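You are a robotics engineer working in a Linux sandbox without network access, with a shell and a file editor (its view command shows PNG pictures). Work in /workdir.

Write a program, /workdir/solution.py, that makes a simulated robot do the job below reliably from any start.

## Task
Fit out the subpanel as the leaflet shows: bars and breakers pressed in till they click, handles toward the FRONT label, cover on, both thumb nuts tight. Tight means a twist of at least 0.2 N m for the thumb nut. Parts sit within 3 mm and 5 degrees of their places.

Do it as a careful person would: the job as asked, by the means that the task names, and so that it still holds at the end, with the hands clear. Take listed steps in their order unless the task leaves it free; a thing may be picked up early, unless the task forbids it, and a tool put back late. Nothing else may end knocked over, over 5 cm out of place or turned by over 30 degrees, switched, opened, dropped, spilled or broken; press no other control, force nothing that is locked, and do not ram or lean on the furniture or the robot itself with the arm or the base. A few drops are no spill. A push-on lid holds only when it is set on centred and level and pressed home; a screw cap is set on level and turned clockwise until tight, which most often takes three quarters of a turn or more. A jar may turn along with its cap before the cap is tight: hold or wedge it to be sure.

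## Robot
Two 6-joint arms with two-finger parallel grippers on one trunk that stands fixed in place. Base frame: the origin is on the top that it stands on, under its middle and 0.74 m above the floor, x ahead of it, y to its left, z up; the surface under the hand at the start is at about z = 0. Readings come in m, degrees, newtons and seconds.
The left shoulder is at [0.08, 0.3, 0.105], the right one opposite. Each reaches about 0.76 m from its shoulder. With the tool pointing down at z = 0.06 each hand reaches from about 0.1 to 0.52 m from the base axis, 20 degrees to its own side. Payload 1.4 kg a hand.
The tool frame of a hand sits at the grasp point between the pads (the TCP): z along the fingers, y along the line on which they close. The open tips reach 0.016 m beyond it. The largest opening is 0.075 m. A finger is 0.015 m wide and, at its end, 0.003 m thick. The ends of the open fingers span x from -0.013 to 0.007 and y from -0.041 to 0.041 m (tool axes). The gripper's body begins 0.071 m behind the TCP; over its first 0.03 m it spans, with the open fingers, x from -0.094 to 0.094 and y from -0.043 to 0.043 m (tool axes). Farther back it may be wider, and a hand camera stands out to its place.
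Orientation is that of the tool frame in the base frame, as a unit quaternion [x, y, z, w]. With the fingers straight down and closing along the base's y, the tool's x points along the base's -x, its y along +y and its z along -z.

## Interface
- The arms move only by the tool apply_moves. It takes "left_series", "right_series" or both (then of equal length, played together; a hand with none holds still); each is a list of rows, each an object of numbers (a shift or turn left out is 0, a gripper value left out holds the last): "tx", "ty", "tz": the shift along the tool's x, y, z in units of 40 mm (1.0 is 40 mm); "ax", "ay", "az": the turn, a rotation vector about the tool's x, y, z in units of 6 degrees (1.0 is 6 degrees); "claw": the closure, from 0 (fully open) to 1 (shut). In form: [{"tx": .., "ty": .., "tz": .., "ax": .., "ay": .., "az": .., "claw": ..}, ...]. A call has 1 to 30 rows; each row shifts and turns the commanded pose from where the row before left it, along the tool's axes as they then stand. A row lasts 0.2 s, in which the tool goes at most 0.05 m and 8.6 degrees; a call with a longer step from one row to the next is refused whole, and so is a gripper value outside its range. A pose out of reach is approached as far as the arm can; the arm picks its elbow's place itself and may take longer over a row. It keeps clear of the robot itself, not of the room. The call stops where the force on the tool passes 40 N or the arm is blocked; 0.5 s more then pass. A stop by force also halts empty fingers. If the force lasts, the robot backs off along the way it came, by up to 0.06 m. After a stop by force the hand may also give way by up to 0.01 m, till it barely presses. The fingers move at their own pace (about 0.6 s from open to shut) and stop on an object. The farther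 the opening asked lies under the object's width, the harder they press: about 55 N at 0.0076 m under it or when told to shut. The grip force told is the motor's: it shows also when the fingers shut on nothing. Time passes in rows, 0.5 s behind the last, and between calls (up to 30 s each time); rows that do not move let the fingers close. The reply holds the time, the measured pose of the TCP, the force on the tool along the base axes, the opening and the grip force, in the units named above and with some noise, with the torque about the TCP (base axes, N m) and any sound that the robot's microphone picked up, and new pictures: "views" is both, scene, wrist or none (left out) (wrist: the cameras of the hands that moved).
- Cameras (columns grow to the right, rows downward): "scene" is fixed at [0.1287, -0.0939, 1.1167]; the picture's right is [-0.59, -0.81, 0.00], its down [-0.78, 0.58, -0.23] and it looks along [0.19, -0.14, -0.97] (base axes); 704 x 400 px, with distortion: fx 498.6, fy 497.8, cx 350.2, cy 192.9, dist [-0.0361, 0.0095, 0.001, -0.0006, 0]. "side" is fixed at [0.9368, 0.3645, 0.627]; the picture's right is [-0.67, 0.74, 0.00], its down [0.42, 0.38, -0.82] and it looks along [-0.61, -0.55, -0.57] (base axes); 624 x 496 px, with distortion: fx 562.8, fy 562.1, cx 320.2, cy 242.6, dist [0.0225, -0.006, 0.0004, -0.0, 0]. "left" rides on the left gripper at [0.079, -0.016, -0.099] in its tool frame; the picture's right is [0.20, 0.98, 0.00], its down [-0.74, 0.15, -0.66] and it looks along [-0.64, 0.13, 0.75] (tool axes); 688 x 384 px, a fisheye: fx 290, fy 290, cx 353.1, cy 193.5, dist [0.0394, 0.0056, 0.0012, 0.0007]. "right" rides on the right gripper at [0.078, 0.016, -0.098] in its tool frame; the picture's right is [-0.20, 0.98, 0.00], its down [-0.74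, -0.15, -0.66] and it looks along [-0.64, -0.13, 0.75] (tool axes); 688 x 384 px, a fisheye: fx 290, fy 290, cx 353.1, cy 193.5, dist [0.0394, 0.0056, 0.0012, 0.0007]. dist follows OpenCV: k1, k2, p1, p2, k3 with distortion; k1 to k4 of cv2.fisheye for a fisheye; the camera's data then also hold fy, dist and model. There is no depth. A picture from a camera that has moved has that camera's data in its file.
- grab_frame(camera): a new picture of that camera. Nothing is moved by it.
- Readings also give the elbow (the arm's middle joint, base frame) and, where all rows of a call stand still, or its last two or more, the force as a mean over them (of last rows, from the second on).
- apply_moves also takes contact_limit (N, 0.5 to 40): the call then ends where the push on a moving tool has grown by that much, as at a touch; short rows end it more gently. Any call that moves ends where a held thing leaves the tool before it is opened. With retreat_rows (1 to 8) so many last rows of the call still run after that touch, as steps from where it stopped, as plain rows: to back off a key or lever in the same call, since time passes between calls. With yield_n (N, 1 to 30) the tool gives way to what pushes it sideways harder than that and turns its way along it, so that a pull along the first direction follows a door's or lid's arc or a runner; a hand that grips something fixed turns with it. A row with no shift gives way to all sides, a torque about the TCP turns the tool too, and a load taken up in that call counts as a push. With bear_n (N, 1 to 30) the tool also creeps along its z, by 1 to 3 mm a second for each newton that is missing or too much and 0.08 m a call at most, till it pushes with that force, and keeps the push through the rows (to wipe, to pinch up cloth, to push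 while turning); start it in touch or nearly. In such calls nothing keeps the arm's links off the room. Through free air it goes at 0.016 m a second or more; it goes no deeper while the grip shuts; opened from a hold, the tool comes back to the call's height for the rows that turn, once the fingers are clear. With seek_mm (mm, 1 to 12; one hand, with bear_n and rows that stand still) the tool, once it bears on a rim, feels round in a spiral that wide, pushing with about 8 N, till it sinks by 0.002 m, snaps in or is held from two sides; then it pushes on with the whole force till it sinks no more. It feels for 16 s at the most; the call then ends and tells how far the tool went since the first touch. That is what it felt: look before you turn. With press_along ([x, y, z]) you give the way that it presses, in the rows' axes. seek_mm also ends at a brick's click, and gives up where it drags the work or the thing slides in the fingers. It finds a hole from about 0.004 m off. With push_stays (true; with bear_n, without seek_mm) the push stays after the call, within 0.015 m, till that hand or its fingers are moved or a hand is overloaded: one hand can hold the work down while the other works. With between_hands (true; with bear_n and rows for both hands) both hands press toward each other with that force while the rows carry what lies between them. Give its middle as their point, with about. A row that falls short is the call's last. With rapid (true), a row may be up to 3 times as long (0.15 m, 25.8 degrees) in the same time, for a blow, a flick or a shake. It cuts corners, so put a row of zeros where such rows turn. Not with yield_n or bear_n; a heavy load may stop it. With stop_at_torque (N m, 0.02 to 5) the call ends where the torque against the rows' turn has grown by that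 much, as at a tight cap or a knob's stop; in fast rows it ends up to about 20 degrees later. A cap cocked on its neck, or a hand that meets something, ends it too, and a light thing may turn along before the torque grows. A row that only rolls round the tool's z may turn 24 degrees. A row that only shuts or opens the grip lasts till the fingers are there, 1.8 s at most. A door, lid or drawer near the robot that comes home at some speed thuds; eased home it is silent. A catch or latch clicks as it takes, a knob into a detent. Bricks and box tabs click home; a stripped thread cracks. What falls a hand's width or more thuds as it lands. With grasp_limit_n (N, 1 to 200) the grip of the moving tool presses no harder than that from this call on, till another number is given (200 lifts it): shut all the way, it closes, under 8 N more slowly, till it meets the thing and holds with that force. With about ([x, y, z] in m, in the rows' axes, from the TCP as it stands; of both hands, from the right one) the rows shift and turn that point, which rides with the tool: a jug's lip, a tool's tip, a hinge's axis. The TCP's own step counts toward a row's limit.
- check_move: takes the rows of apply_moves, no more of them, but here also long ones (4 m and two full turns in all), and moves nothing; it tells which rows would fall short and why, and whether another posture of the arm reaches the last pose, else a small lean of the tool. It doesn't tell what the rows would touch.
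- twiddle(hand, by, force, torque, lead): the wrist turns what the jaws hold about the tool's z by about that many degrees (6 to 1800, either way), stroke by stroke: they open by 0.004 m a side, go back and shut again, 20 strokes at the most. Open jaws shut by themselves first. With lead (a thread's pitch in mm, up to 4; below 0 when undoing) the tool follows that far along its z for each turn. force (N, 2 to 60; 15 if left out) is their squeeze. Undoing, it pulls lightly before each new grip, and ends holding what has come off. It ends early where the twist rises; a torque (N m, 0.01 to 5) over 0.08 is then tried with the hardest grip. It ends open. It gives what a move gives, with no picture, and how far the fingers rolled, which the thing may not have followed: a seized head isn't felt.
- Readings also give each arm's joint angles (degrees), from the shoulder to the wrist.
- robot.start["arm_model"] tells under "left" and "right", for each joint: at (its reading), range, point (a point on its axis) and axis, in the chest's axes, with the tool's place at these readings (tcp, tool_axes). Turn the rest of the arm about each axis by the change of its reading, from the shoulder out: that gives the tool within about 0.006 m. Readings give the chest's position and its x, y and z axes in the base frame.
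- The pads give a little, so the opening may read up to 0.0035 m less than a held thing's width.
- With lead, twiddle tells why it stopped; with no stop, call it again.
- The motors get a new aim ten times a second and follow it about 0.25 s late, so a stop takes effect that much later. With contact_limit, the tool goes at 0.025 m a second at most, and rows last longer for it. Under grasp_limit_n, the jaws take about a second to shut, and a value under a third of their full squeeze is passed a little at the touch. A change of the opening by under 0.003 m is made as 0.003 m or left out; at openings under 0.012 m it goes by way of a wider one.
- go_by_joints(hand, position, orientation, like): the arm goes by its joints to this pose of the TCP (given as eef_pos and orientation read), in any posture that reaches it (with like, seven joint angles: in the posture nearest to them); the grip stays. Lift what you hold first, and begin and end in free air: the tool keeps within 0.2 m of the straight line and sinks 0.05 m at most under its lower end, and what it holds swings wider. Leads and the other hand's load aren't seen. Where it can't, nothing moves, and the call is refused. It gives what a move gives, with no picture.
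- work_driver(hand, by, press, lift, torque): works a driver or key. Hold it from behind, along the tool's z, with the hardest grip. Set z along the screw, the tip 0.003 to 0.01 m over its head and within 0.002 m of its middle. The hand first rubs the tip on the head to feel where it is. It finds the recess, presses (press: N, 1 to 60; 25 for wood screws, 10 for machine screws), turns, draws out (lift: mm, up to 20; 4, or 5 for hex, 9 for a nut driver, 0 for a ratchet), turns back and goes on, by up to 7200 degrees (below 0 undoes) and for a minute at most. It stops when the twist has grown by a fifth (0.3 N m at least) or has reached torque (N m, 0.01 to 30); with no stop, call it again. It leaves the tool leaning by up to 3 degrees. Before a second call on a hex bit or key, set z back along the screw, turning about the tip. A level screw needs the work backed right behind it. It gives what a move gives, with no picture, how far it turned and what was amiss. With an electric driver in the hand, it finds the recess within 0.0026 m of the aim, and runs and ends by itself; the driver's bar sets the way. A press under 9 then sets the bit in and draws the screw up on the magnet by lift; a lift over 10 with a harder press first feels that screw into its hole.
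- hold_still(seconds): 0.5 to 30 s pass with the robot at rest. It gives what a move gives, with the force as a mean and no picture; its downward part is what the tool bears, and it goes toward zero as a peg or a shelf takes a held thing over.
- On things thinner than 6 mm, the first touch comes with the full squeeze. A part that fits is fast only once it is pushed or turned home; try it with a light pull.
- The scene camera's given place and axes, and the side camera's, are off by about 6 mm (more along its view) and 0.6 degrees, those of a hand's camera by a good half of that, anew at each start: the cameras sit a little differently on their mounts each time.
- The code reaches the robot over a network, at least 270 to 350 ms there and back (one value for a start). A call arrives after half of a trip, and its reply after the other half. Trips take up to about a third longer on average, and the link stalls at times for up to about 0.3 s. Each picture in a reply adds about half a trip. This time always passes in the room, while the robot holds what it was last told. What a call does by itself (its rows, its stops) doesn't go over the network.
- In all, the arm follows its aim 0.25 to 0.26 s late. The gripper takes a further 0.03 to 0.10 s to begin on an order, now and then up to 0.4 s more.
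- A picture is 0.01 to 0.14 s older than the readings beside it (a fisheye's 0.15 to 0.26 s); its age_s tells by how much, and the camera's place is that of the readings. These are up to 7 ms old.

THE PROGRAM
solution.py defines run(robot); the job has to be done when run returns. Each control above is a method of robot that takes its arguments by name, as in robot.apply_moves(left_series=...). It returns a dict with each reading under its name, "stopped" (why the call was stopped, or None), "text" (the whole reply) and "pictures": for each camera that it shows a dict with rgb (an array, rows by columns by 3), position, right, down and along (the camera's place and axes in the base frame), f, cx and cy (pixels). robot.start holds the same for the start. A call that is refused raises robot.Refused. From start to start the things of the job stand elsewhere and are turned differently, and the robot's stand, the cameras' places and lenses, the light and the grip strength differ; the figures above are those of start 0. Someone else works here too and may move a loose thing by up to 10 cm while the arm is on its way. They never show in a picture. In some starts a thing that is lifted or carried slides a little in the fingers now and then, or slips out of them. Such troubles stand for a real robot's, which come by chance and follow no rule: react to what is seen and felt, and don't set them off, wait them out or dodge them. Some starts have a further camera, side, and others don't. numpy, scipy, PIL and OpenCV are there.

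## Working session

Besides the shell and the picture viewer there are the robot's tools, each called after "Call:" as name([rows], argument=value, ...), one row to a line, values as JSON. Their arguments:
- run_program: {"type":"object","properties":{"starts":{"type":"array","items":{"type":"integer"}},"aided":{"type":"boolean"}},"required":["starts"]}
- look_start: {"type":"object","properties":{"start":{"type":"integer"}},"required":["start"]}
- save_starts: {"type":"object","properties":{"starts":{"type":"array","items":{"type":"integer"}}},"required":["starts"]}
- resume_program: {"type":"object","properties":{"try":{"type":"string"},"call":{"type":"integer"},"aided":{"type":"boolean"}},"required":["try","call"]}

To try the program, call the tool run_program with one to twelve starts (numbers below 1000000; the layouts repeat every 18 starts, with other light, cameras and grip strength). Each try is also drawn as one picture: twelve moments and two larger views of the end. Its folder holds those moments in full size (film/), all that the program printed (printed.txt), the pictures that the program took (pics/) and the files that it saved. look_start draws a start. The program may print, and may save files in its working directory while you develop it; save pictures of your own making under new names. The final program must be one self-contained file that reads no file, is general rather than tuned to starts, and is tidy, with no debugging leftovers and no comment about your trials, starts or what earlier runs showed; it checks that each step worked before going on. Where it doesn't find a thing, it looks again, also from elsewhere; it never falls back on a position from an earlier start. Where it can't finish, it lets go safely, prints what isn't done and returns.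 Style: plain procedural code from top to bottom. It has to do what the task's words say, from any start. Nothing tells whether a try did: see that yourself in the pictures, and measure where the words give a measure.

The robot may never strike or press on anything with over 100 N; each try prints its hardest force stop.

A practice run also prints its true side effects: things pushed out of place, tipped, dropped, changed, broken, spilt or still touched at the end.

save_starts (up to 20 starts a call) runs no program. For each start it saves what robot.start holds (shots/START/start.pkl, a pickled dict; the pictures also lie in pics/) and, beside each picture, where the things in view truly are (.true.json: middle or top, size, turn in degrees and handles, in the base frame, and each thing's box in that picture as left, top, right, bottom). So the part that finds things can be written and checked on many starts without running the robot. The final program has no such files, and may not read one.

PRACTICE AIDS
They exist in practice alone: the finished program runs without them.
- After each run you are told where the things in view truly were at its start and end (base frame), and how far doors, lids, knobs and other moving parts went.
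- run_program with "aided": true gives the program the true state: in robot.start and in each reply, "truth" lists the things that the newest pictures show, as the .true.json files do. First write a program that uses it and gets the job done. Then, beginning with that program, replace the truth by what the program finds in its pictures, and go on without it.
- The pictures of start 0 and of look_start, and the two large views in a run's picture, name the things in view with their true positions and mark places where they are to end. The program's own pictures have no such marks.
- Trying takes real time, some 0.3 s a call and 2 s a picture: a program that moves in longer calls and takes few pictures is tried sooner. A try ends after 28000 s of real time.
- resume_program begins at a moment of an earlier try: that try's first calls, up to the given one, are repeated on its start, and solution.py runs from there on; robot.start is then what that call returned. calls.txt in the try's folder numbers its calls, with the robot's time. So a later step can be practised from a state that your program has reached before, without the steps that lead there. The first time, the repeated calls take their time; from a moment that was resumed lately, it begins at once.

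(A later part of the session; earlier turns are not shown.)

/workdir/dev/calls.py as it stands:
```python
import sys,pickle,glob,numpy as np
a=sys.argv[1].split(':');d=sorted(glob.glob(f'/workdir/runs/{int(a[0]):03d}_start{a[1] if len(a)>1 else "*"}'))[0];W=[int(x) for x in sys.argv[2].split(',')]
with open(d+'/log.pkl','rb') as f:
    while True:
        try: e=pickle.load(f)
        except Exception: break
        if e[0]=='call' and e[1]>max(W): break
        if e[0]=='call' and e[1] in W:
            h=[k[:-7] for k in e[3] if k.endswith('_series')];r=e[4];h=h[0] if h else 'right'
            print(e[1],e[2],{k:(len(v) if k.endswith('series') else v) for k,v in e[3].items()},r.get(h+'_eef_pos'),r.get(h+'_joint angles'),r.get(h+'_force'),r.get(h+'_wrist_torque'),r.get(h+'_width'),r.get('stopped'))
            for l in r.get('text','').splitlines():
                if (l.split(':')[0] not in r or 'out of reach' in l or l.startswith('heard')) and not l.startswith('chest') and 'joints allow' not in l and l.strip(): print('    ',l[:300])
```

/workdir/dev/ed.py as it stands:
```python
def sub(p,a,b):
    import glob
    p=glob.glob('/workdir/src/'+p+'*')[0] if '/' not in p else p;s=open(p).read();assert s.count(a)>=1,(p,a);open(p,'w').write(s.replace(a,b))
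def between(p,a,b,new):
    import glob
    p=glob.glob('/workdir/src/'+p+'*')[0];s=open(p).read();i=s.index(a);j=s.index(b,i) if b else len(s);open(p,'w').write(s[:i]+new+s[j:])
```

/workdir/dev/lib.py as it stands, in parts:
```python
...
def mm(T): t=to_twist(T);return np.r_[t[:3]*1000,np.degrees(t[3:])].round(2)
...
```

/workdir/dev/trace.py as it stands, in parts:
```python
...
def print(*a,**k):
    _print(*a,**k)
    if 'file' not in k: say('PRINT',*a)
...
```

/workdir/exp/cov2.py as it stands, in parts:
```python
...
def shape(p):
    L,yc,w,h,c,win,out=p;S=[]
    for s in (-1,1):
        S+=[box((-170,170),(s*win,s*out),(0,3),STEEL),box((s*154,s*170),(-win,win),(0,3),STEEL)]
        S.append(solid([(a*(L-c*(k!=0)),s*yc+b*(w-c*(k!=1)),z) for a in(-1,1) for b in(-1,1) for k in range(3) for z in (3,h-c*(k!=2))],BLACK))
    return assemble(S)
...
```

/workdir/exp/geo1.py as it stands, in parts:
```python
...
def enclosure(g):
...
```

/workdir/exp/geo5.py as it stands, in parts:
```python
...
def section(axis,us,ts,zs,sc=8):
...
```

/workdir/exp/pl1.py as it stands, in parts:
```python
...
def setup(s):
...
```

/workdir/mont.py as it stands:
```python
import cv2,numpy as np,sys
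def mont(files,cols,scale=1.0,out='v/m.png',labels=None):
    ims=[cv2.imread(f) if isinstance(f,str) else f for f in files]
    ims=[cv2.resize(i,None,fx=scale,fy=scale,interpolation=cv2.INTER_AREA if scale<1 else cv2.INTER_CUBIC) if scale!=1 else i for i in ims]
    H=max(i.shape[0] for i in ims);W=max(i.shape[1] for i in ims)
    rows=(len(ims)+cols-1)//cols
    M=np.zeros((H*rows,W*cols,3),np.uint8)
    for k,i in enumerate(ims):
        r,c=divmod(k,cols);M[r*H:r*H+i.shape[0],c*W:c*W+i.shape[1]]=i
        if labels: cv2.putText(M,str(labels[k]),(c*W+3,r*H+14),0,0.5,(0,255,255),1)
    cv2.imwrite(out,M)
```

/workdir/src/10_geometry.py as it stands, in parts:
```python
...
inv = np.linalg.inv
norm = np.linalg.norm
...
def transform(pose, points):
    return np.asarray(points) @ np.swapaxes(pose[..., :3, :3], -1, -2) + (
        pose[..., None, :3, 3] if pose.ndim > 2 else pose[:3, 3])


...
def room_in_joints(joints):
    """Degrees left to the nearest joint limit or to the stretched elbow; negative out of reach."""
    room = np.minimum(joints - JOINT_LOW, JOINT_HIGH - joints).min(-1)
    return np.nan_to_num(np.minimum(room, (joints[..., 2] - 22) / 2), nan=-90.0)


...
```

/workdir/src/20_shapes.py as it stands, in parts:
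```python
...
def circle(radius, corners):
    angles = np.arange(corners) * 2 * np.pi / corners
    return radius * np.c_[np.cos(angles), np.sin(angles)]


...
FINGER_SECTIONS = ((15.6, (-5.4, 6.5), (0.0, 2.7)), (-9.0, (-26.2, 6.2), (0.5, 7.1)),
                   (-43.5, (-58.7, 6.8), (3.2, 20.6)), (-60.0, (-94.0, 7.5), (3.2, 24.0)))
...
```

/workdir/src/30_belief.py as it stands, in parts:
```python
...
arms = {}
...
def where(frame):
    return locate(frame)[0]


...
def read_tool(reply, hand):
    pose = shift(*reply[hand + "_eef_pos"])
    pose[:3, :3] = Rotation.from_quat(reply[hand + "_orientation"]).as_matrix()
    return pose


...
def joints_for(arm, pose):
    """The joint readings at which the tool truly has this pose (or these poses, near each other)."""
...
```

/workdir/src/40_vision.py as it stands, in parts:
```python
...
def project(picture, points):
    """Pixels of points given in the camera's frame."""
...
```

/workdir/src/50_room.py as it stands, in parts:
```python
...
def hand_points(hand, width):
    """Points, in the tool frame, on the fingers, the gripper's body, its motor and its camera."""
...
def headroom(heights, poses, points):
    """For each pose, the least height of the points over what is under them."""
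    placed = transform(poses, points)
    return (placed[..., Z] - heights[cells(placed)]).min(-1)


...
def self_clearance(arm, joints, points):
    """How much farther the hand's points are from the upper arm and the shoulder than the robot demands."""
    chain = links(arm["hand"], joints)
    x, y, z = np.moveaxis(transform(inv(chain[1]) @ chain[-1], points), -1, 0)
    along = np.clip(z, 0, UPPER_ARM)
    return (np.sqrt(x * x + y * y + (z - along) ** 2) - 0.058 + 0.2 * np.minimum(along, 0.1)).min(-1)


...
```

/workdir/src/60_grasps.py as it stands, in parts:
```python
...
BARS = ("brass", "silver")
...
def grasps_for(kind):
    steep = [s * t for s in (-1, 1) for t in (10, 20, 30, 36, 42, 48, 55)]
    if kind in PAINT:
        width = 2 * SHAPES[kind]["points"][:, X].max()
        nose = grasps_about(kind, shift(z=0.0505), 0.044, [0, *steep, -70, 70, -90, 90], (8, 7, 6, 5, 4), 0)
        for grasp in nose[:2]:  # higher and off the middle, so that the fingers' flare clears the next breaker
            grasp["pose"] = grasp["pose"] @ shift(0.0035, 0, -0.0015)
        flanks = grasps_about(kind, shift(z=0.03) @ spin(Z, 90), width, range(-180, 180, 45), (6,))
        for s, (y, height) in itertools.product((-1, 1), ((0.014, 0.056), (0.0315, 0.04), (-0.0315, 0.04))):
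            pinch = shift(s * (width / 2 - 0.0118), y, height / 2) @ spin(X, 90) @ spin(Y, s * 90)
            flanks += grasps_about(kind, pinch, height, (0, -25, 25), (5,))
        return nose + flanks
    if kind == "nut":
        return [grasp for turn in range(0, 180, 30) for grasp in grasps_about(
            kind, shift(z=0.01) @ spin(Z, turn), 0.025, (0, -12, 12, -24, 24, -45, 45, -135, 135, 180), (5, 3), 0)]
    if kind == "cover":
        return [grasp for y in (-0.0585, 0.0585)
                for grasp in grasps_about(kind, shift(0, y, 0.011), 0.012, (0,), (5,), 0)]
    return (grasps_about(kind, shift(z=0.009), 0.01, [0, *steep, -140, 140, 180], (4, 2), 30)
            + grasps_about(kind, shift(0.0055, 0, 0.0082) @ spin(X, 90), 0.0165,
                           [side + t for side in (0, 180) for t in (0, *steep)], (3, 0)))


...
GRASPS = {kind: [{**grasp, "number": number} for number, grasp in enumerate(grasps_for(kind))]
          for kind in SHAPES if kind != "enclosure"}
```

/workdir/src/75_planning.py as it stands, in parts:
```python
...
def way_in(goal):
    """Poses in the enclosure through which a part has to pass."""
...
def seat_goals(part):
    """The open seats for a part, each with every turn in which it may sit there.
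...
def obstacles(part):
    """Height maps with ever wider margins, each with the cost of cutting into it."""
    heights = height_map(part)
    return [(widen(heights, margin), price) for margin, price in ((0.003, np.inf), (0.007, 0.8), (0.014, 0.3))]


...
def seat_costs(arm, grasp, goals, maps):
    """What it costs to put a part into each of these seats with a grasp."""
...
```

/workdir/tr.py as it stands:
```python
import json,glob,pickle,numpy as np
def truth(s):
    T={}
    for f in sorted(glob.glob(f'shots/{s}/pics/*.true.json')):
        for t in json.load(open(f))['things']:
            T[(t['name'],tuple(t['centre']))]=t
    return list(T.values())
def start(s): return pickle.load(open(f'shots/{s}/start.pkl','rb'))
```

```bash
cd /workdir; python dev/tv.py 27:4 50-63 | cut -c1-220; python dev/calls.py 27:4 56,57,58,59,60; python dev/tv.py 27:2 92-107 | cut -c1-200;  python dev/tv.py 27:7 136-146 | cut -c1-200; sed -n 1,200p src/10_geometry.py | grep -n "JOINT_\|^def \|STIFF\|STICT"
```

```text
[50] P down read [-4.4 -3 5.1 20.1 6.9 0.9] cam [-4.5 -2.9 5.4 20.3 7 0.8] 0.65 F [-1 -1.3 3.3]
[51] bear [-4 0 -1.0] F [-0.4 -4.7 1.6] off [1.7 -0.6 0.1 0.1 -0.6 -0.5]
[52] P N read [1.8 -3.7 2.6 19.9 6.3 0.8] cam [1.2 -3.9 2.6 20.1 6.5 0.7] 0.63 F [-0.4 -5.3 2.0]
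[53] bear [-2 -2.5 -3.0] F [4 -1.3 0.7] off [1.6 -0.3 -0.3 -0.2 -0.4 -0.2]
[54] P y read [1.6 -1.4 0.9 20.2 6.5 1.1] cam [0.9 -4.1 1.7 20.9 6.7 1.0] 0.64 F [4 -1.2 1.2]
[55] bear [-3 -2 -3.0] F [1.8 -0.8 2.6] off [2.8 -1.4 1 0 -0.2 0.1]
[56] P pitch read [2.8 -1.9 2.5 20 -0.2 0.1] cam [1.2 -3.8 3.2 20.8 0 0] 0.59 F [1.6 -0.9 1.8]
[57] bear [-1 -1.5 -6.0] F [0 0.2 9.5] off [1.3 -2.4 6.1 -0.9 -0.5 -0.2]
[58] P flat read [1.3 -2.5 6.4 0.9 -0.5 -0.1] cam [-10.8 -2.3 8.7 -1.3 -0.5 0.1] 0.34 F [0.1 0.5 7.9]
[62] PRINT Setback: the silver bar did not click in
[62] == draw back
56 apply_moves {'right_series': 1, 'views': 'wrist'} [0.3106, -0.3093, 0.0527] [-8.9, -6.4, 0.0, 126.7, 58.2, 65.6, -103.3] [1.6, -0.9, 1.8] [-0.12, 0.02, -0.16] 0.009 None
57 apply_moves {'right_series': 17} [0.3177, -0.3106, 0.059] [-7.1, 12.4, 0.0, 106.9, 77.5, 68.4, -101.0] [0.0, 0.2, 9.5] [-0.23, -0.12, 0.07] 0.009 None
58 apply_moves {'right_series': 1, 'views': 'wrist'} [0.3177, -0.3106, 0.059] [-7.1, 12.4, 0.0, 106.9, 77.5, 68.4, -101.0] [0.1, 0.5, 7.9] [-0.27, -0.1, 0.01] 0.009 None
59 apply_moves {'right_series': 6} [0.3196, -0.3115, 0.0579] [-6.8, 12.6, 0.0, 106.7, 77.1, 69.0, -100.7] [0.7, 1.1, 14.5] [-0.33, -0.09, 0.02] 0.009 None
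60 apply_moves {'right_series': 5} [0.3197, -0.3123, 0.057] [-6.8, 12.4, 0.0, 107.1, 76.7, 69.2, -100.7] [-2.0, 2.3, 19.5] [-0.41, -0.22, 0.04] 0.009 None
[92] look sil 0.71/0.8/223 enc 0.58/0.8/2268
[92] off [0 -1.3 -0.1 0 -0.1 -0.1]
[94] P down read [-3.2 -2.3 2.1 20 7.1 1.0] cam [-3.2 -2.6 1.6 19.9 7.3 1.0] 0.58 F [0.3 0.2 0.5]
[95] bear [4 0 -1.0] F [0.9 5.4 0.8] off [1.3 -0.9 0.6 -0.1 -0.2 0.3]
[96] P N read [1.4 -2.1 2.3 19.9 6.7 0.9] cam [-0.1 -2.4 1.4 19.9 7.1 1.0] 0.57 F [1.1 6.7 0.9]
[97] bear [2 -2.5 -3.0] F [2.8 1.4 3.1] off [0.4 -1.5 -0.6 -0.7 0.2 0]
[98] P y read [0.3 0.2 -0.2 19.3 7.1 1.2] cam [-0.3 -1.4 0.2 19.6 7.1 1.0] 0.56 F [2.3 2.1 2.5]
[99] bear [3 -2 -3.0] F [2.5 0.5 2.0] off [1 -0.8 1.5 -0.6 0.3 -0.2]
[100] P pitch read [1 0.4 1.9 19.4 0.3 0.1] cam [0.5 -0.6 2.2 19.5 0.4 0.1] 0.59 F [2 0.3 2.0]
[101] bear [1 -1.5 -6.0] F [-0.4 -2.5 4.8] off [-0.2 -2.7 0.6 -0.3 -0.1 0.3]
[102] P flat read [-0.2 2.4 0.7 -0.3 -0.1 -0.3] cam [0.1 0.3 1.2 -0.4 -0.1 -0.3] 0.63 F [0.3 -1.4 4.8]
[106] PRINT Setback: the silver bar did not click in
[106] == draw back
[136] P N read [1.5 -1.1 3.1 20 6.3 1.6] cam [0.7 -1.9 3.3 20.2 6.3 1.6] 0.62 F [-0.9 -5.6 2.0]
[137] bear [-2 2.5 -3.0] F [-2.5 -3 2.6] off [-0.3 1.6 0.4 0.2 -0.1 0.0]
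[138] P y read [0.3 0.7 0.8 19.8 7 1.2] cam [0.3 -1 1.5 20.1 6.9 1.0] 0.64 F [-2.9 -2.8 1.6]
[139] bear [-3 2 -3.0] F [-1.7 -2.3 8.0] off [-0.9 1.2 2.8 0.7 -0.3 0.2]
[140] P pitch read [0.9 0.9 3.1 19.3 0.3 -0.3] cam [0.9 -0.5 3.7 19.5 0 -0.3] 0.65 F [-1.7 -2.3 7.0]
[141] bear [-1 1.5 -6.0] F [-0.9 -2.6 9.4] off [-0.5 -0.1 3.2 0.6 0.1 0.3]
[142] P flat read [0.5 -0.3 3.3 -0.6 -0.1 -0.3] cam [1 -0.3 4.9 -0.5 -0.7 -0.4] 0.61 F [-1.4 -3.5 10.7]
[146] PRINT Setback: the brass bar did not click in
[146] == draw back
23:def shift(x=0.0, y=0.0, z=0.0):
31:def spin(axis, degrees):
42:def from_twist(twist):
50:def to_twist(pose):
54:def adjoint(pose):
62:def transform(pose, points):
67:def apart(a, b):
73:def spread(*sigmas):
82:JOINT_AXES = (Z, Y, Y, Y, X, Z)
83:JOINT_LOW = np.array([-140.0, -88.0, 2.0, -88.0, -88.0, -118.0])
84:JOINT_HIGH = np.array([140.0, 118.0, 175.0, 88.0, 88.0, 118.0])
85:STIFFNESS = np.radians([80.0, 80.0, 80.0, 10.0, 10.0, 10.0])  # N m per degree
86:STICTION = np.array([0.1, 0.45, 0.4, 0.2, 0.15, 0.17])
91:def shoulder(hand):
95:def links(hand, joints):
104:def forward(hand, joints):
108:def inverse(hand, pose):
127:def room_in_joints(joints):
129:    room = np.minimum(joints - JOINT_LOW, JOINT_HIGH - joints).min(-1)
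133:def joint_twists(chain):
135:    return np.array([adjoint(link)[:, 3 + axis] for link, axis in zip(chain, JOINT_AXES)]).T
138:def jacobian(hand, joints):
144:def gravity_torques(chain):
```

View /workdir/start0/pics/000_side.png

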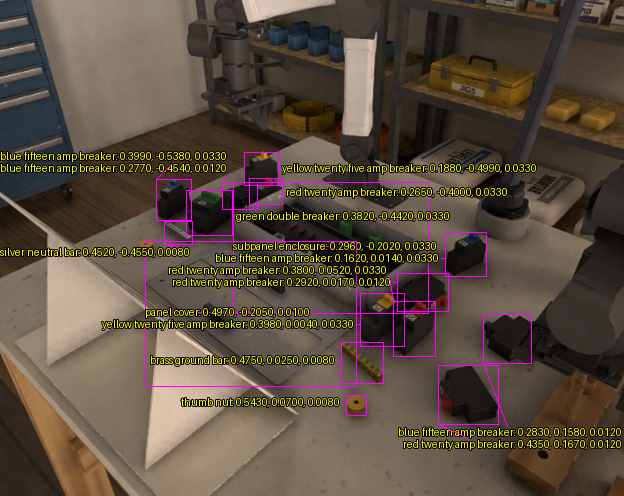

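```bash
cd /workdir; cat > exp/hand2.py <<'E'
exec(open('/workdir/dev/lib.py').read())
ims=[];lab=[]
for s in range(18):
    S=start(s)
    if 'side' not in S['pictures']: continue
    p=S['pictures']['side']
    for h in ('left','right'):
        T=read_tool(S,h);C=np.eye(4);C[:3,:3]=np.array([p['right'],p['down'],p['along']]).T;C[:3,3]=p['position']
        rel=inv(C)@T;m=project(p,transform(rel,np.array([-.02,0,-.05])))
        if not(60<m[0]<p['rgb'].shape[1]-60 and 60<m[1]<p['rgb'].shape[0]-60): continue
        face=abs(rel[:3,1]@rel[:3,3])/norm(rel[:3,3]);d=norm(rel[:3,3])
        if face<.6: continue
        z=4*d/.8;im=cv2.resize((255*(p['rgb'][...,::-1]/255.)**.6).astype(np.uint8),None,fx=z,fy=z,interpolation=cv2.INTER_CUBIC)
        for q in (project(p,transform(rel,hand_points(h,.075)))+.5)*z: cv2.circle(im,(int(q[0]),int(q[1])),1,(0,255,255),-1)
        c=(m*z).astype(int);im=cv2.copyMakeBorder(im,300,300,300,300,0);ims.append(im[c[1]+100:c[1]+520,c[0]+20:c[0]+580]);lab.append(f'{s}{h} {face:.2f} {d:.2f}')
print(lab);mont(ims[:4],2,1,'v/m1.png',lab[:4])
E
OMP_NUM_THREADS=1 python exp/hand2.py
```

```text
['0right 0.70 1.29', '3left 0.77 1.55', '6right 0.72 1.30', '7left 0.74 1.20', '8right 0.73 1.27', '9left 0.65 1.84', '10right 0.71 1.97', '14left 0.67 1.48', '17left 0.61 2.02']
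```

View /workdir/v/m1.png

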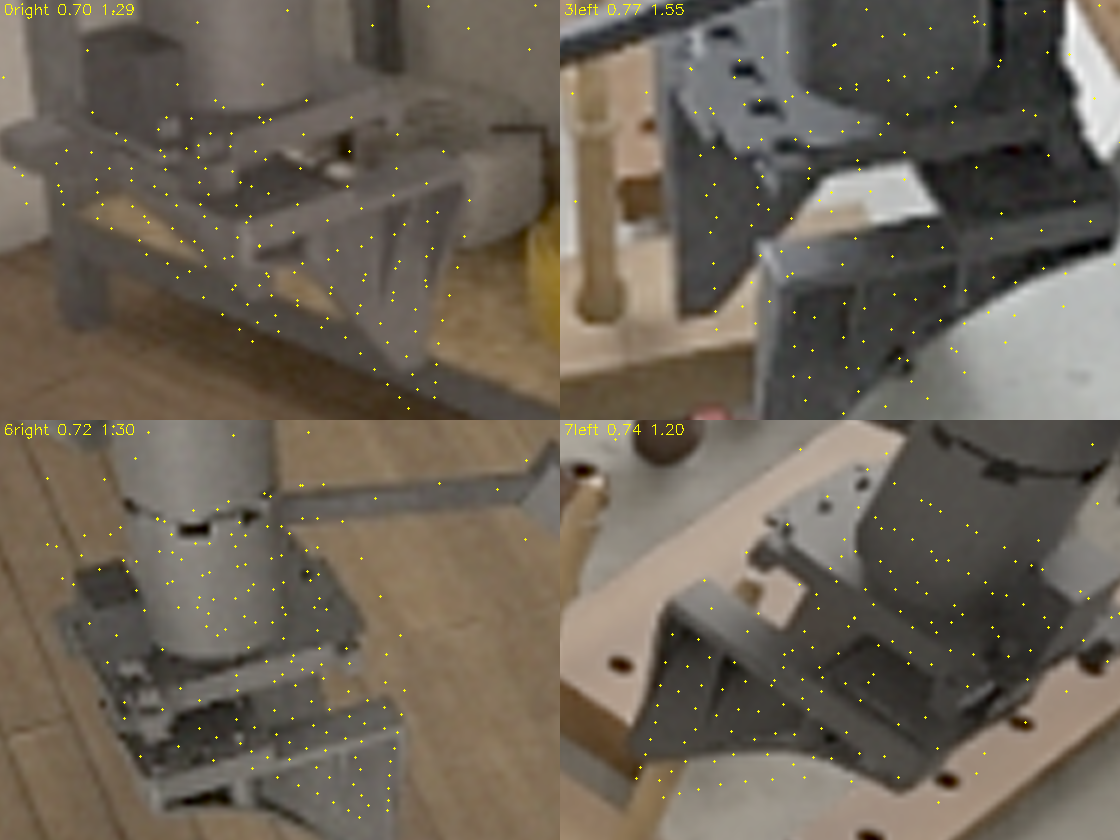

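```bash
cd /workdir; cat > /tmp/e.py <<'E'
exec(open('/workdir/dev/ed.py').read())
between('50_','    depths = [section[0]','    points += [(a - 44','''    depths = [section[0] for section in FINGER_SECTIONS]
    points = []
    for z in (15.9, 10, 3, -4, -11, -18, -25, -32, -39, -45):
        x0, x1, y0, y1 = (np.interp(-z, np.negative(depths), [section[i][j] for section in FINGER_SECTIONS])
                          for i in (1, 2) for j in (0, 1))
        points += [(x, s * (500 * width + y), z) for x in np.linspace(x0, x1, int((x1 - x0) / 24) + 2)
                   for y in ((y1,) if z > -20 or x > x0 else (y0, y1)) for s in (-1, 1)]
    points += [(x, s * (500 * width + y), -51) for x in (-96, -87, -78, -69, -45, -20, 7) for y in (3, 13, 24) for s in (-1, 1)]
    points += itertools.product((-94, -41, 12), np.linspace(-45, 45, 7), (-71,))
    points += itertools.product((-94, -60), (-45, 0, 45), (-101,))
''')
E
python - <<'E'
s=open('/tmp/e.py').read()
s=s.replace('''        points += [(x, s * (500 * width + y), z) for x in np.linspace(x0, x1, int((x1 - x0) / 24) + 2)
                   for y in ((y1,) if z > -20 or x > x0 else (y0, y1)) for s in (-1, 1)]''','''        outline = [(x, y1) for x in np.linspace(x0, x1, int((x1 - x0) / 18) + 2)] + [(x0, y0)] * (z < -20)
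        points += [(x, s * (500 * width + y), z) for x, y in outline for s in (-1, 1)]''').replace('''    points += [(x, s * (500 * width + y), -51) for x in (-96, -87, -78, -69, -45, -20, 7) for y in (3, 13, 24) for s in (-1, 1)]''','''    points += [(x, s * (500 * width + y), -51)
               for x in (-96, -87, -78, -69, -45, -20, 7) for y in (3, 13, 24) for s in (-1, 1)]''')
exec(s)
sub('60_','(4, 2), 30)','(4, 2), 10)')
E
cat dev/ed.py; cat > exp/pl2.py <<'E'
exec(open('/workdir/exp/pl1.py').read().split("if __name__")[0])
print(len(hand_points('right',.03)),{k:len(v) for k,v in GRASPS.items()})
for s in range(18):
    setup(s);out=[]
    for k in BARS:
        p=[t for t in things if t['kind']==k][0];maps=obstacles(p);goals=seat_goals(p)
        for a in arms.values():
            for g in GRASPS[k][:30]:
                tilt=np.degrees(np.arcsin(-g['pose'][2,0]))
                if abs(tilt)>21 or g['pose'][2,2]>0: continue
                c=seat_costs(a,dict(g,final=True),goals,maps).min()
                if np.isfinite(c) and g['number']%2==0: out.append(f"{k[0]}{a['hand'][0].upper()}{tilt:.0f}:{c:.1f}")
    print(s,where(enclosure())[:2,3],' '.join(out))
E
OMP_NUM_THREADS=1 python exp/pl2.py
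```

```text
def sub(p,a,b):
    import glob
    p=glob.glob('/workdir/src/'+p+'*')[0] if '/' not in p else p;s=open(p).read();assert s.count(a)>=1,(p,a);open(p,'w').write(s.replace(a,b))
def between(p,a,b,new):
    import glob
    p=glob.glob('/workdir/src/'+p+'*')[0];s=open(p).read();i=s.index(a);j=s.index(b,i) if b else len(s);open(p,'w').write(s[:i]+new+s[j:])
183 {'cover': 4, 'nut': 120, 'brass': 96, 'silver': 96, 'red': 66, 'blue': 66, 'yellow': 66, 'green': 64}
0 [ 0.296 -0.202] bL20:0.8 bR0:0.3 bR10:0.2 bR20:0.3 bR-10:0.3 bR-20:0.3 sR0:0.3 sR10:0.3 sR20:0.3 sR-10:0.3 sR-20:0.3
1 [ 0.245 -0.34 ] bR0:0.6 bR10:0.9 bR20:0.9 bR-10:0.8 bR-20:0.8 sR0:0.2 sR10:0.2 sR20:0.2 sR-10:0.2 sR-20:0.2
2 [ 0.247 -0.033] bL0:0.3 bL10:0.3 bL20:0.4 bL-10:0.9 bR0:0.3 bR10:0.3 bR20:0.4 bR-10:0.7 sL0:0.6 sL10:0.6 sL20:0.6 sR0:0.4 sR10:0.4 sR20:0.4 sR-10:0.4 sR-20:0.9
3 [ 0.259 -0.042] bL0:0.4 bL10:0.4 bL20:0.4 bR0:0.3 bR10:0.3 bR20:0.4 bR-10:0.7 sL10:0.6 sL20:0.6 sR0:0.4 sR10:0.4 sR20:0.4 sR-10:0.4 sR-20:0.9
4 [ 0.25  -0.283] bR0:0.5 bR10:0.7 bR20:0.9 bR-10:0.5 bR-20:0.7 sR0:0.2 sR10:0.2 sR20:0.2 sR-10:0.2 sR-20:0.2
5 [ 0.28  -0.284] bR0:0.4 bR10:0.4 bR20:0.4 bR-10:0.4 bR-20:0.4 sR0:0.2 sR10:0.2 sR20:0.3 sR-10:0.2 sR-20:0.3
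6 [ 0.238 -0.197] bL10:0.9 bL20:0.8 bR0:0.3 bR10:0.3 bR20:0.5 bR-10:0.3 bR-20:0.6 sR0:0.2 sR10:0.2 sR20:0.2 sR-10:0.2 sR-20:0.2
7 [ 0.264 -0.193] bL20:0.8 bR0:0.3 bR10:0.3 bR20:0.3 bR-10:0.3 bR-20:0.4 sR0:0.2 sR10:0.2 sR20:0.3 sR-10:0.2 sR-20:0.3
8 [ 0.299 -0.292] bR0:0.4 bR10:0.4 bR20:0.4 bR-10:0.4 bR-20:0.4 sR0:0.3 sR10:0.3 sR20:0.3 sR-10:0.3 sR-20:0.3
9 [ 0.21  -0.038] bL0:0.3 bL10:0.3 bL20:0.3 bL-10:0.6 bR0:0.3 bR10:0.3 bR20:0.3 bR-10:0.4 sL0:0.5 sL10:0.5 sL20:0.6 sR0:0.3 sR10:0.3 sR20:0.3 sR-10:0.3 sR-20:0.5
10 [ 0.295 -0.29 ] bR0:0.4 bR10:0.4 bR20:0.5 bR-10:0.5 bR-20:0.5 sR0:0.3 sR10:0.3 sR20:0.3 sR-10:0.3 sR-20:0.3
11 [ 0.236 -0.282] bR0:1.1 bR10:1.4 bR-10:0.7 bR-20:0.7 sR0:0.2 sR10:0.2 sR20:0.2 sR-10:0.2 sR-20:0.2
12 [ 0.258 -0.34 ] bR0:0.6 bR10:0.6 bR20:0.8 bR-10:0.5 bR-20:0.6 sR0:0.2 sR10:0.2 sR20:0.2 sR-10:0.2 sR-20:0.2
13 [ 0.253 -0.051] bL0:0.4 bL10:0.4 bL20:0.4 bL-10:1.2 bR0:0.3 bR10:0.3 bR20:0.3 bR-10:0.7 sL10:0.6 sL20:0.6 sR0:0.4 sR10:0.4 sR20:0.4 sR-10:0.4 sR-20:0.5
14 [ 0.294 -0.029] bL0:0.4 bL10:0.4 bL20:0.4 bR0:0.4 bR10:0.4 bR20:0.4 sL10:0.6 sL20:0.6 sR0:0.4 sR10:0.4 sR20:0.5 sR-10:0.4
15 [ 0.207 -0.302] sR0:0.3 sR10:0.3 sR20:0.3 sR-10:0.3 sR-20:0.3
16 [ 0.3   -0.282] bR0:0.4 bR10:0.4 bR20:0.4 bR-10:0.4 bR-20:0.4 sR0:0.3 sR10:0.3 sR20:0.3 sR-10:0.3 sR-20:0.3
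17 [ 0.247 -0.183] bL10:0.7 bL20:0.7 bR0:0.3 bR10:0.3 bR20:0.3 bR-10:0.3 bR-20:0.6 sR0:0.2 sR10:0.2 sR20:0.2 sR-10:0.2 sR-20:0.2
```

```bash
cd /workdir; cat > exp/pl3.py <<'E'
exec(open('/workdir/exp/pl1.py').read().split("if __name__")[0])
for s in (15,11):
    setup(s);print(s,mm(where(enclosure())))
    k='brass';p=[t for t in things if t['kind']==k][0];maps=obstacles(p);goals=seat_goals(p)
    for a in arms.values():
        for g in GRASPS[k][:30:2]:
            tilt=np.degrees(np.arcsin(-g['pose'][2,0]))
            if abs(tilt)>43 or g['pose'][2,2]>0: continue
            for goal in goals:
                P=where(enclosure())@np.array(way_in(goal))@g['pose'];J=joints_for(a,P);pts=hand_points(a['hand'],.01);up=pts[pts[:,2]<-.03]
                if not np.isfinite(J).all() or room_in_joints(J).min()<-4: continue
                print(a['hand'],round(tilt),round(goal['turn'][0,0]),goal['corner'][0],'room',room_in_joints(J).round(),'self',(self_clearance(a,J,pts)*1000).round(),'head',(headroom(maps[0][0],P,up)*1000).round(),J[0].round())
E
OMP_NUM_THREADS=1 python exp/pl3.py | cut -c1-170 | head -90
```

```text
15 [ 207. -302.    0.    0.    0.  -90.]
left 30 1 -1.0 room [ 9. 14. 12.] self [195. 212. 202.] head [23. 13. 33.] [-80.  56.  40.  53.  -6.   8.]
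left 36 1 -1.0 room [19. 22. 21.] self [217. 224. 221.] head [12. -1. 19.] [-80.  47.  59.  37.  -7.   8.]
left 42 1 1.0 room [25. 14. 11.] self [230. 210. 196.] head [-3. 20. 40.] [-80.  41.  73.  24.  -8.   7.]
left 42 1 -1.0 room [25. 28. 27.] self [230. 233. 230.] head [ -3. -14.   6.] [-80.  41.  73.  24.  -8.   7.]
right 0 1 1.0 room [12.  9.  4.] self [-30.   3.   4.] head [31. 54. 74.] [-10. -44. 149.  76.   0.  80.]
right 0 1 -1.0 room [12.  7.  2.] self [-30.   3.   4.] head [31. 59. 79.] [-10. -44. 149.  76.  -0.  80.]
right 0 -1 1.0 room [17. 10.  5.] self [-27.   4.   5.] head [31. 59. 79.] [ 39. -36. 146.  71.   1. -51.]
right 0 -1 -1.0 room [17. 11.  6.] self [-27.   8.   8.] head [31. 54. 74.] [ 39. -36. 146.  71.   0. -51.]
right 10 1 1.0 room [10.  8.  3.] self [-27.   5.   5.] head [29. 56. 76.] [ 10. -43. 147.  78. -10. 100.]
right 10 1 -1.0 room [10.  5. -1.] self [-27.   6.   6.] head [29. 65. 85.] [ 10. -43. 147.  78. -10. 100.]
right 10 -1 1.0 room [16.  9.  3.] self [-31.   1.   3.] head [29. 65. 85.] [ 25. -43. 148.  72.  10. -65.]
right 10 -1 -1.0 room [16. 11.  6.] self [-31.   4.   5.] head [29. 56. 76.] [ 25. -43. 148.  72.   9. -65.]
right 20 1 1.0 room [-2.  6.  1.] self [-20.   7.   7.] head [28. 64. 84.] [ 29. -37. 145.  82. -17. 120.]
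right 20 1 -1.0 room [-2.  1. -4.] self [-20.   9.   9.] head [28. 35. 55.] [ 29. -37. 145.  82. -17. 120.]
right 20 -1 1.0 room [12.  5.  0.] self [-31.  -0.   2.] head [28. 52. 72.] [  5. -45. 148.  76.  20. -85.]
right 20 -1 -1.0 room [12.  9.  4.] self [-31.   2.   3.] head [28. 64. 84.] [  5. -45. 148.  76.  20. -85.]
right 30 -1 1.0 room [ 7.  2. -3.] self [-30.  -2.   1.] head [23. 48. 68.] [ -15.  -40.  148.   81.   29. -107.]
right 30 -1 -1.0 room [7. 7. 2.] self [-29.  -2.   1.] head [23. 55. 75.] [ -15.  -40.  148.   81.   29. -107.]
right 36 -1 -1.0 room [-2.  5.  0.] self [-26.  -4.  -0.] head [20. 44. 64.] [ -26.  -34.  148.   85.   32. -120.]
right -10 1 1.0 room [14. 10.  5.] self [-28.   3.   3.] head [22. 46. 66.] [-28. -39. 150.  74.   9.  62.]
right -10 1 -1.0 room [14.  9.  3.] self [-28.   2.   2.] head [22. 57. 77.] [-28. -38. 150.  74.   9.  62.]
right -10 -1 1.0 room [18. 11.  6.] self [-21.   7.   8.] head [22. 57. 77.] [ 49. -27. 145.  70.  -6. -40.]
right -10 -1 -1.0 room [17. 11.  6.] self [-21.  12.  11.] head [22. 28. 48.] [ 49. -27. 145.  71.  -6. -40.]
right -20 1 1.0 room [14. 10.  5.] self [-22.   3.   3.] head [14. 15. 35.] [-40. -29. 149.  74.  15.  48.]
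right -20 1 -1.0 room [14.  9.  4.] self [-22.   1.   1.] head [14. 43. 63.] [-40. -29. 149.  74.  15.  48.]
right -20 -1 1.0 room [17. 11.  5.] self [-12.  11.  11.] head [14. 36. 56.] [ 56. -16. 142.  71. -10. -32.]
right -20 -1 -1.0 room [16. 10.  4.] self [-12.  16.  14.] head [14. -6. 14.] [ 56. -17. 142.  72. -10. -32.]
right -30 1 1.0 room [15. 11.  5.] self [-24.   3.   3.] head [-5. -4. 16.] [-49. -18. 149.  73.  19.  37.]
right -30 1 -1.0 room [15. 10.  4.] self [-24.  -1.   0.] head [-5. 24. 44.] [-49. -18. 149.  73.  19.  37.]
right -30 -1 1.0 room [15. 10.  5.] self [-3. 15. 13.] head [-5.  3. 23.] [ 61.  -5. 140.  73. -14. -26.]
right -30 -1 -1.0 room [15.  8.  3.] self [-3. 20. 16.] head [ -5. -25.  -5.] [ 61.  -5. 140.  73. -14. -26.]
right -36 1 1.0 room [16. 11.  5.] self [-26.   2.   3.] head [-17. -19.   1.] [-52. -11. 149.  72.  21.  32.]
right -36 1 -1.0 room [16. 10.  5.] self [-26.  -1.   0.] head [-17.   9.  29.] [-52. -10. 149.  72.  21.  32.]
right -36 -1 1.0 room [15. 10.  4.] self [ 2. 17. 15.] head [-17.   1.  21.] [ 63.   1. 138.  73. -15. -23.]
right -36 -1 -1.0 room [14.  7.  2.] self [ 2. 22. 17.] head [-17. -28.  -8.] [ 63.   1. 138.  74. -15. -23.]
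right -42 1 1.0 room [16. 11.  6.] self [-27.   0.   3.] head [-29. -30. -10.] [-55.  -3. 148.  72.  22.  28.]
right -42 1 -1.0 room [16. 11.  5.] self [-27.  -1.  -0.] head [-29.  -2.  18.] [-55.  -3. 148.  72.  22.  28.]
right -42 -1 1.0 room [13.  9.  4.] self [ 1. 19. 16.] head [-29. -25.  -5.] [ 64.   8. 137.  75. -16. -20.]
right -42 -1 -1.0 room [13.  6.  2.] self [ 1. 23. 18.] head [-29. -39. -19.] [ 64.   8. 137.  75. -16. -20.]
11 [ 236. -282.    0.    0.    0.  -89.]
left 30 1 -1.0 room [14. 17. 15.] self [206. 212. 207.] head [23. 13. 33.] [-77.  51.  50.  49.  -7.  10.]
left 36 1 -1.0 room [22. 24. 23.] self [220. 224. 221.] head [12. -1. 19.] [-77.  43.  66.  35.  -8.  10.]
left 42 1 1.0 room [28. 17. 14.] self [231. 212. 201.] head [-3. 20. 40.] [-76.  38.  78.  22.  -9.   9.]
left 42 1 -1.0 room [28. 30. 29.] self [231. 233. 230.] head [ -3. -14.   6.] [-76.  38.  78.  22.  -9.   9.]
right 0 1 1.0 room [18. 12.  6.] self [-5. 30. 33.] head [31. 54. 74.] [  1. -35. 146.  70.   0.  90.]
right 0 1 -1.0 room [18.  9.  4.] self [-5. 33. 33.] head [31. 59. 79.] [  1. -35. 146.  70.   0.  90.]
right 0 -1 1.0 room [23. 13.  8.] self [ 2. 34. 38.] head [31. 59. 79.] [ 38. -27. 142.  65.   1. -53.]
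right 0 -1 -1.0 room [23. 13.  8.] self [ 2. 40. 41.] head [31. 54. 74.] [ 38. -27. 142.  65.   0. -53.]
right 10 1 1.0 room [12. 10.  5.] self [-1. 35. 35.] head [29. 56. 76.] [ 16. -33. 144.  73.  -9. 106.]
right 10 1 -1.0 room [12.  6.  1.] self [-1. 36. 36.] head [29. 65. 85.] [ 16. -33. 144.  73.  -9. 106.]
right 10 -1 1.0 room [22. 12.  7.] self [-3. 28. 35.] head [29. 65. 85.] [ 27. -33. 144.  66.   9. -64.]
right 10 -1 -1.0 room [22. 13.  8.] self [-3. 34. 38.] head [29. 56. 76.] [ 27. -33. 144.  66.   9. -64.]
right 20 1 1.0 room [-2.  7.  2.] self [ 7. 38. 38.] head [28. 68. 88.] [ 30. -27. 141.  77. -17. 120.]
right 20 1 -1.0 room [-2.  1. -3.] self [ 7. 40. 40.] head [28. 25. 45.] [ 30. -27. 141.  77. -17. 120.]
right 20 -1 1.0 room [20. 10.  5.] self [-7. 25. 33.] head [28. 52. 72.] [ 13. -36. 145.  68.  20. -77.]
right 20 -1 -1.0 room [20. 13.  8.] self [-7. 29. 35.] head [28. 64. 84.] [ 13. -36. 145.  68.  20. -77.]
right 30 -1 1.0 room [16.  7.  2.] self [-8. 20. 27.] head [23. 23. 43.] [ -2. -35. 146.  72.  30. -94.]
right 30 -1 -1.0 room [16. 11.  6.] self [-8. 23. 32.] head [23. 55. 75.] [ -2. -35. 146.  72.  30. -94.]
right 36 -1 1.0 room [13.  5. -0.] self [-7. 19. 24.] head [20. 10. 30.] [ -11.  -31.  146.   75.   35. -105.]
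right 36 -1 -1.0 room [13. 10.  5.] self [-6. 20. 28.] head [20. 44. 64.] [ -11.  -31.  146.   75.   35. -105.]
right 42 -1 1.0 room [ 2.  2. -3.] self [-4. 18. 21.] head [17. -4. 16.] [ -19.  -26.  146.   78.   39. -116.]
right 42 -1 -1.0 room [2. 9. 3.] self [-4. 16. 24.] head [17. 30. 50.] [ -19.  -26.  146.   78.   39. -116.]
right -10 1 1.0 room [19. 12.  7.] self [-7. 25. 30.] head [22. 46. 66.] [-13. -33. 147.  69.  10.  76.]
right -10 1 -1.0 room [19. 11.  6.] self [-6. 28. 30.] head [22. 57. 77.] [-13. -33. 147.  69.  10.  76.]
right -10 -1 1.0 room [22. 13.  8.] self [ 9. 39. 40.] head [22. 57. 77.] [ 46. -19. 140.  66.  -6. -44.]
right -10 -1 -1.0 room [22. 11.  6.] self [ 9. 45. 43.] head [22. 28. 48.] [ 46. -19. 140.  66.  -7. -44.]
right -20 1 1.0 room [19. 12.  7.] self [-4. 23. 29.] head [14. 15. 35.] [-25. -26. 148.  69.  18.  62.]
right -20 1 -1.0 room [19. 12.  6.] self [-4. 24. 28.] head [14. 43. 63.] [-25. -26. 148.  69.  18.  62.]
right -20 -1 1.0 room [19. 11.  6.] self [19. 44. 44.] head [14. 36. 56.] [ 53.  -9. 137.  69. -12. -37.]
right -20 -1 -1.0 room [19.  9.  4.] self [19. 49. 45.] head [14. -6. 14.] [ 53.  -9. 137.  69. -12. -37.]
right -30 1 1.0 room [20. 13.  7.] self [ 1. 21. 24.] head [-5. -4. 16.] [-34. -17. 148.  68.  24.  51.]
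right -30 1 -1.0 room [20. 12.  7.] self [ 1. 19. 25.] head [-5. 24. 44.] [-34. -17. 148.  68.  24.  51.]
right -30 -1 1.0 room [17. 10.  5.] self [29. 48. 45.] head [-19.   3.  23.] [ 57.   1. 134.  71. -16. -31.]
right -30 -1 -1.0 room [17.  7.  2.] self [29. 52. 46.] head [-19. -25.  -5.] [ 57.   1. 134.  71. -16. -31.]
right -36 1 1.0 room [20. 13.  7.] self [ 2. 21. 22.] head [-17. -19.   1.] [-39. -10. 148.  68.  27.  45.]
right -36 1 -1.0 room [20. 13.  7.] self [ 2. 17. 23.] head [-17.   9.  29.] [-39. -10. 148.  68.  27.  45.]
right -36 -1 1.0 room [15.  9.  4.] self [28. 50. 46.] head [-31.   1.  21.] [ 59.   7. 132.  73. -18. -27.]
right -36 -1 -1.0 room [15.  5.  1.] self [28. 54. 46.] head [-31. -28.  -8.] [ 59.   7. 132.  73. -18. -27.]
right -42 1 1.0 room [20. 13.  7.] self [-0. 22. 21.] head [-29. -30. -10.] [-42.  -3. 147.  68.  29.  39.]
right -42 1 -1.0 room [20. 13.  7.] self [ 0. 15. 19.] head [-29.  -2.  18.] [-42.  -3. 147.  68.  29.  39.]
right -42 -1 1.0 room [13.  8.  3.] self [26. 52. 47.] head [-43. -25.  -5.] [ 61.  13. 130.  75. -19. -24.]
right -42 -1 -1.0 room [13.  4. -0.] self [26. 54. 47.] head [-43. -39. -19.] [ 61.  13. 130.  75. -19. -24.]
```

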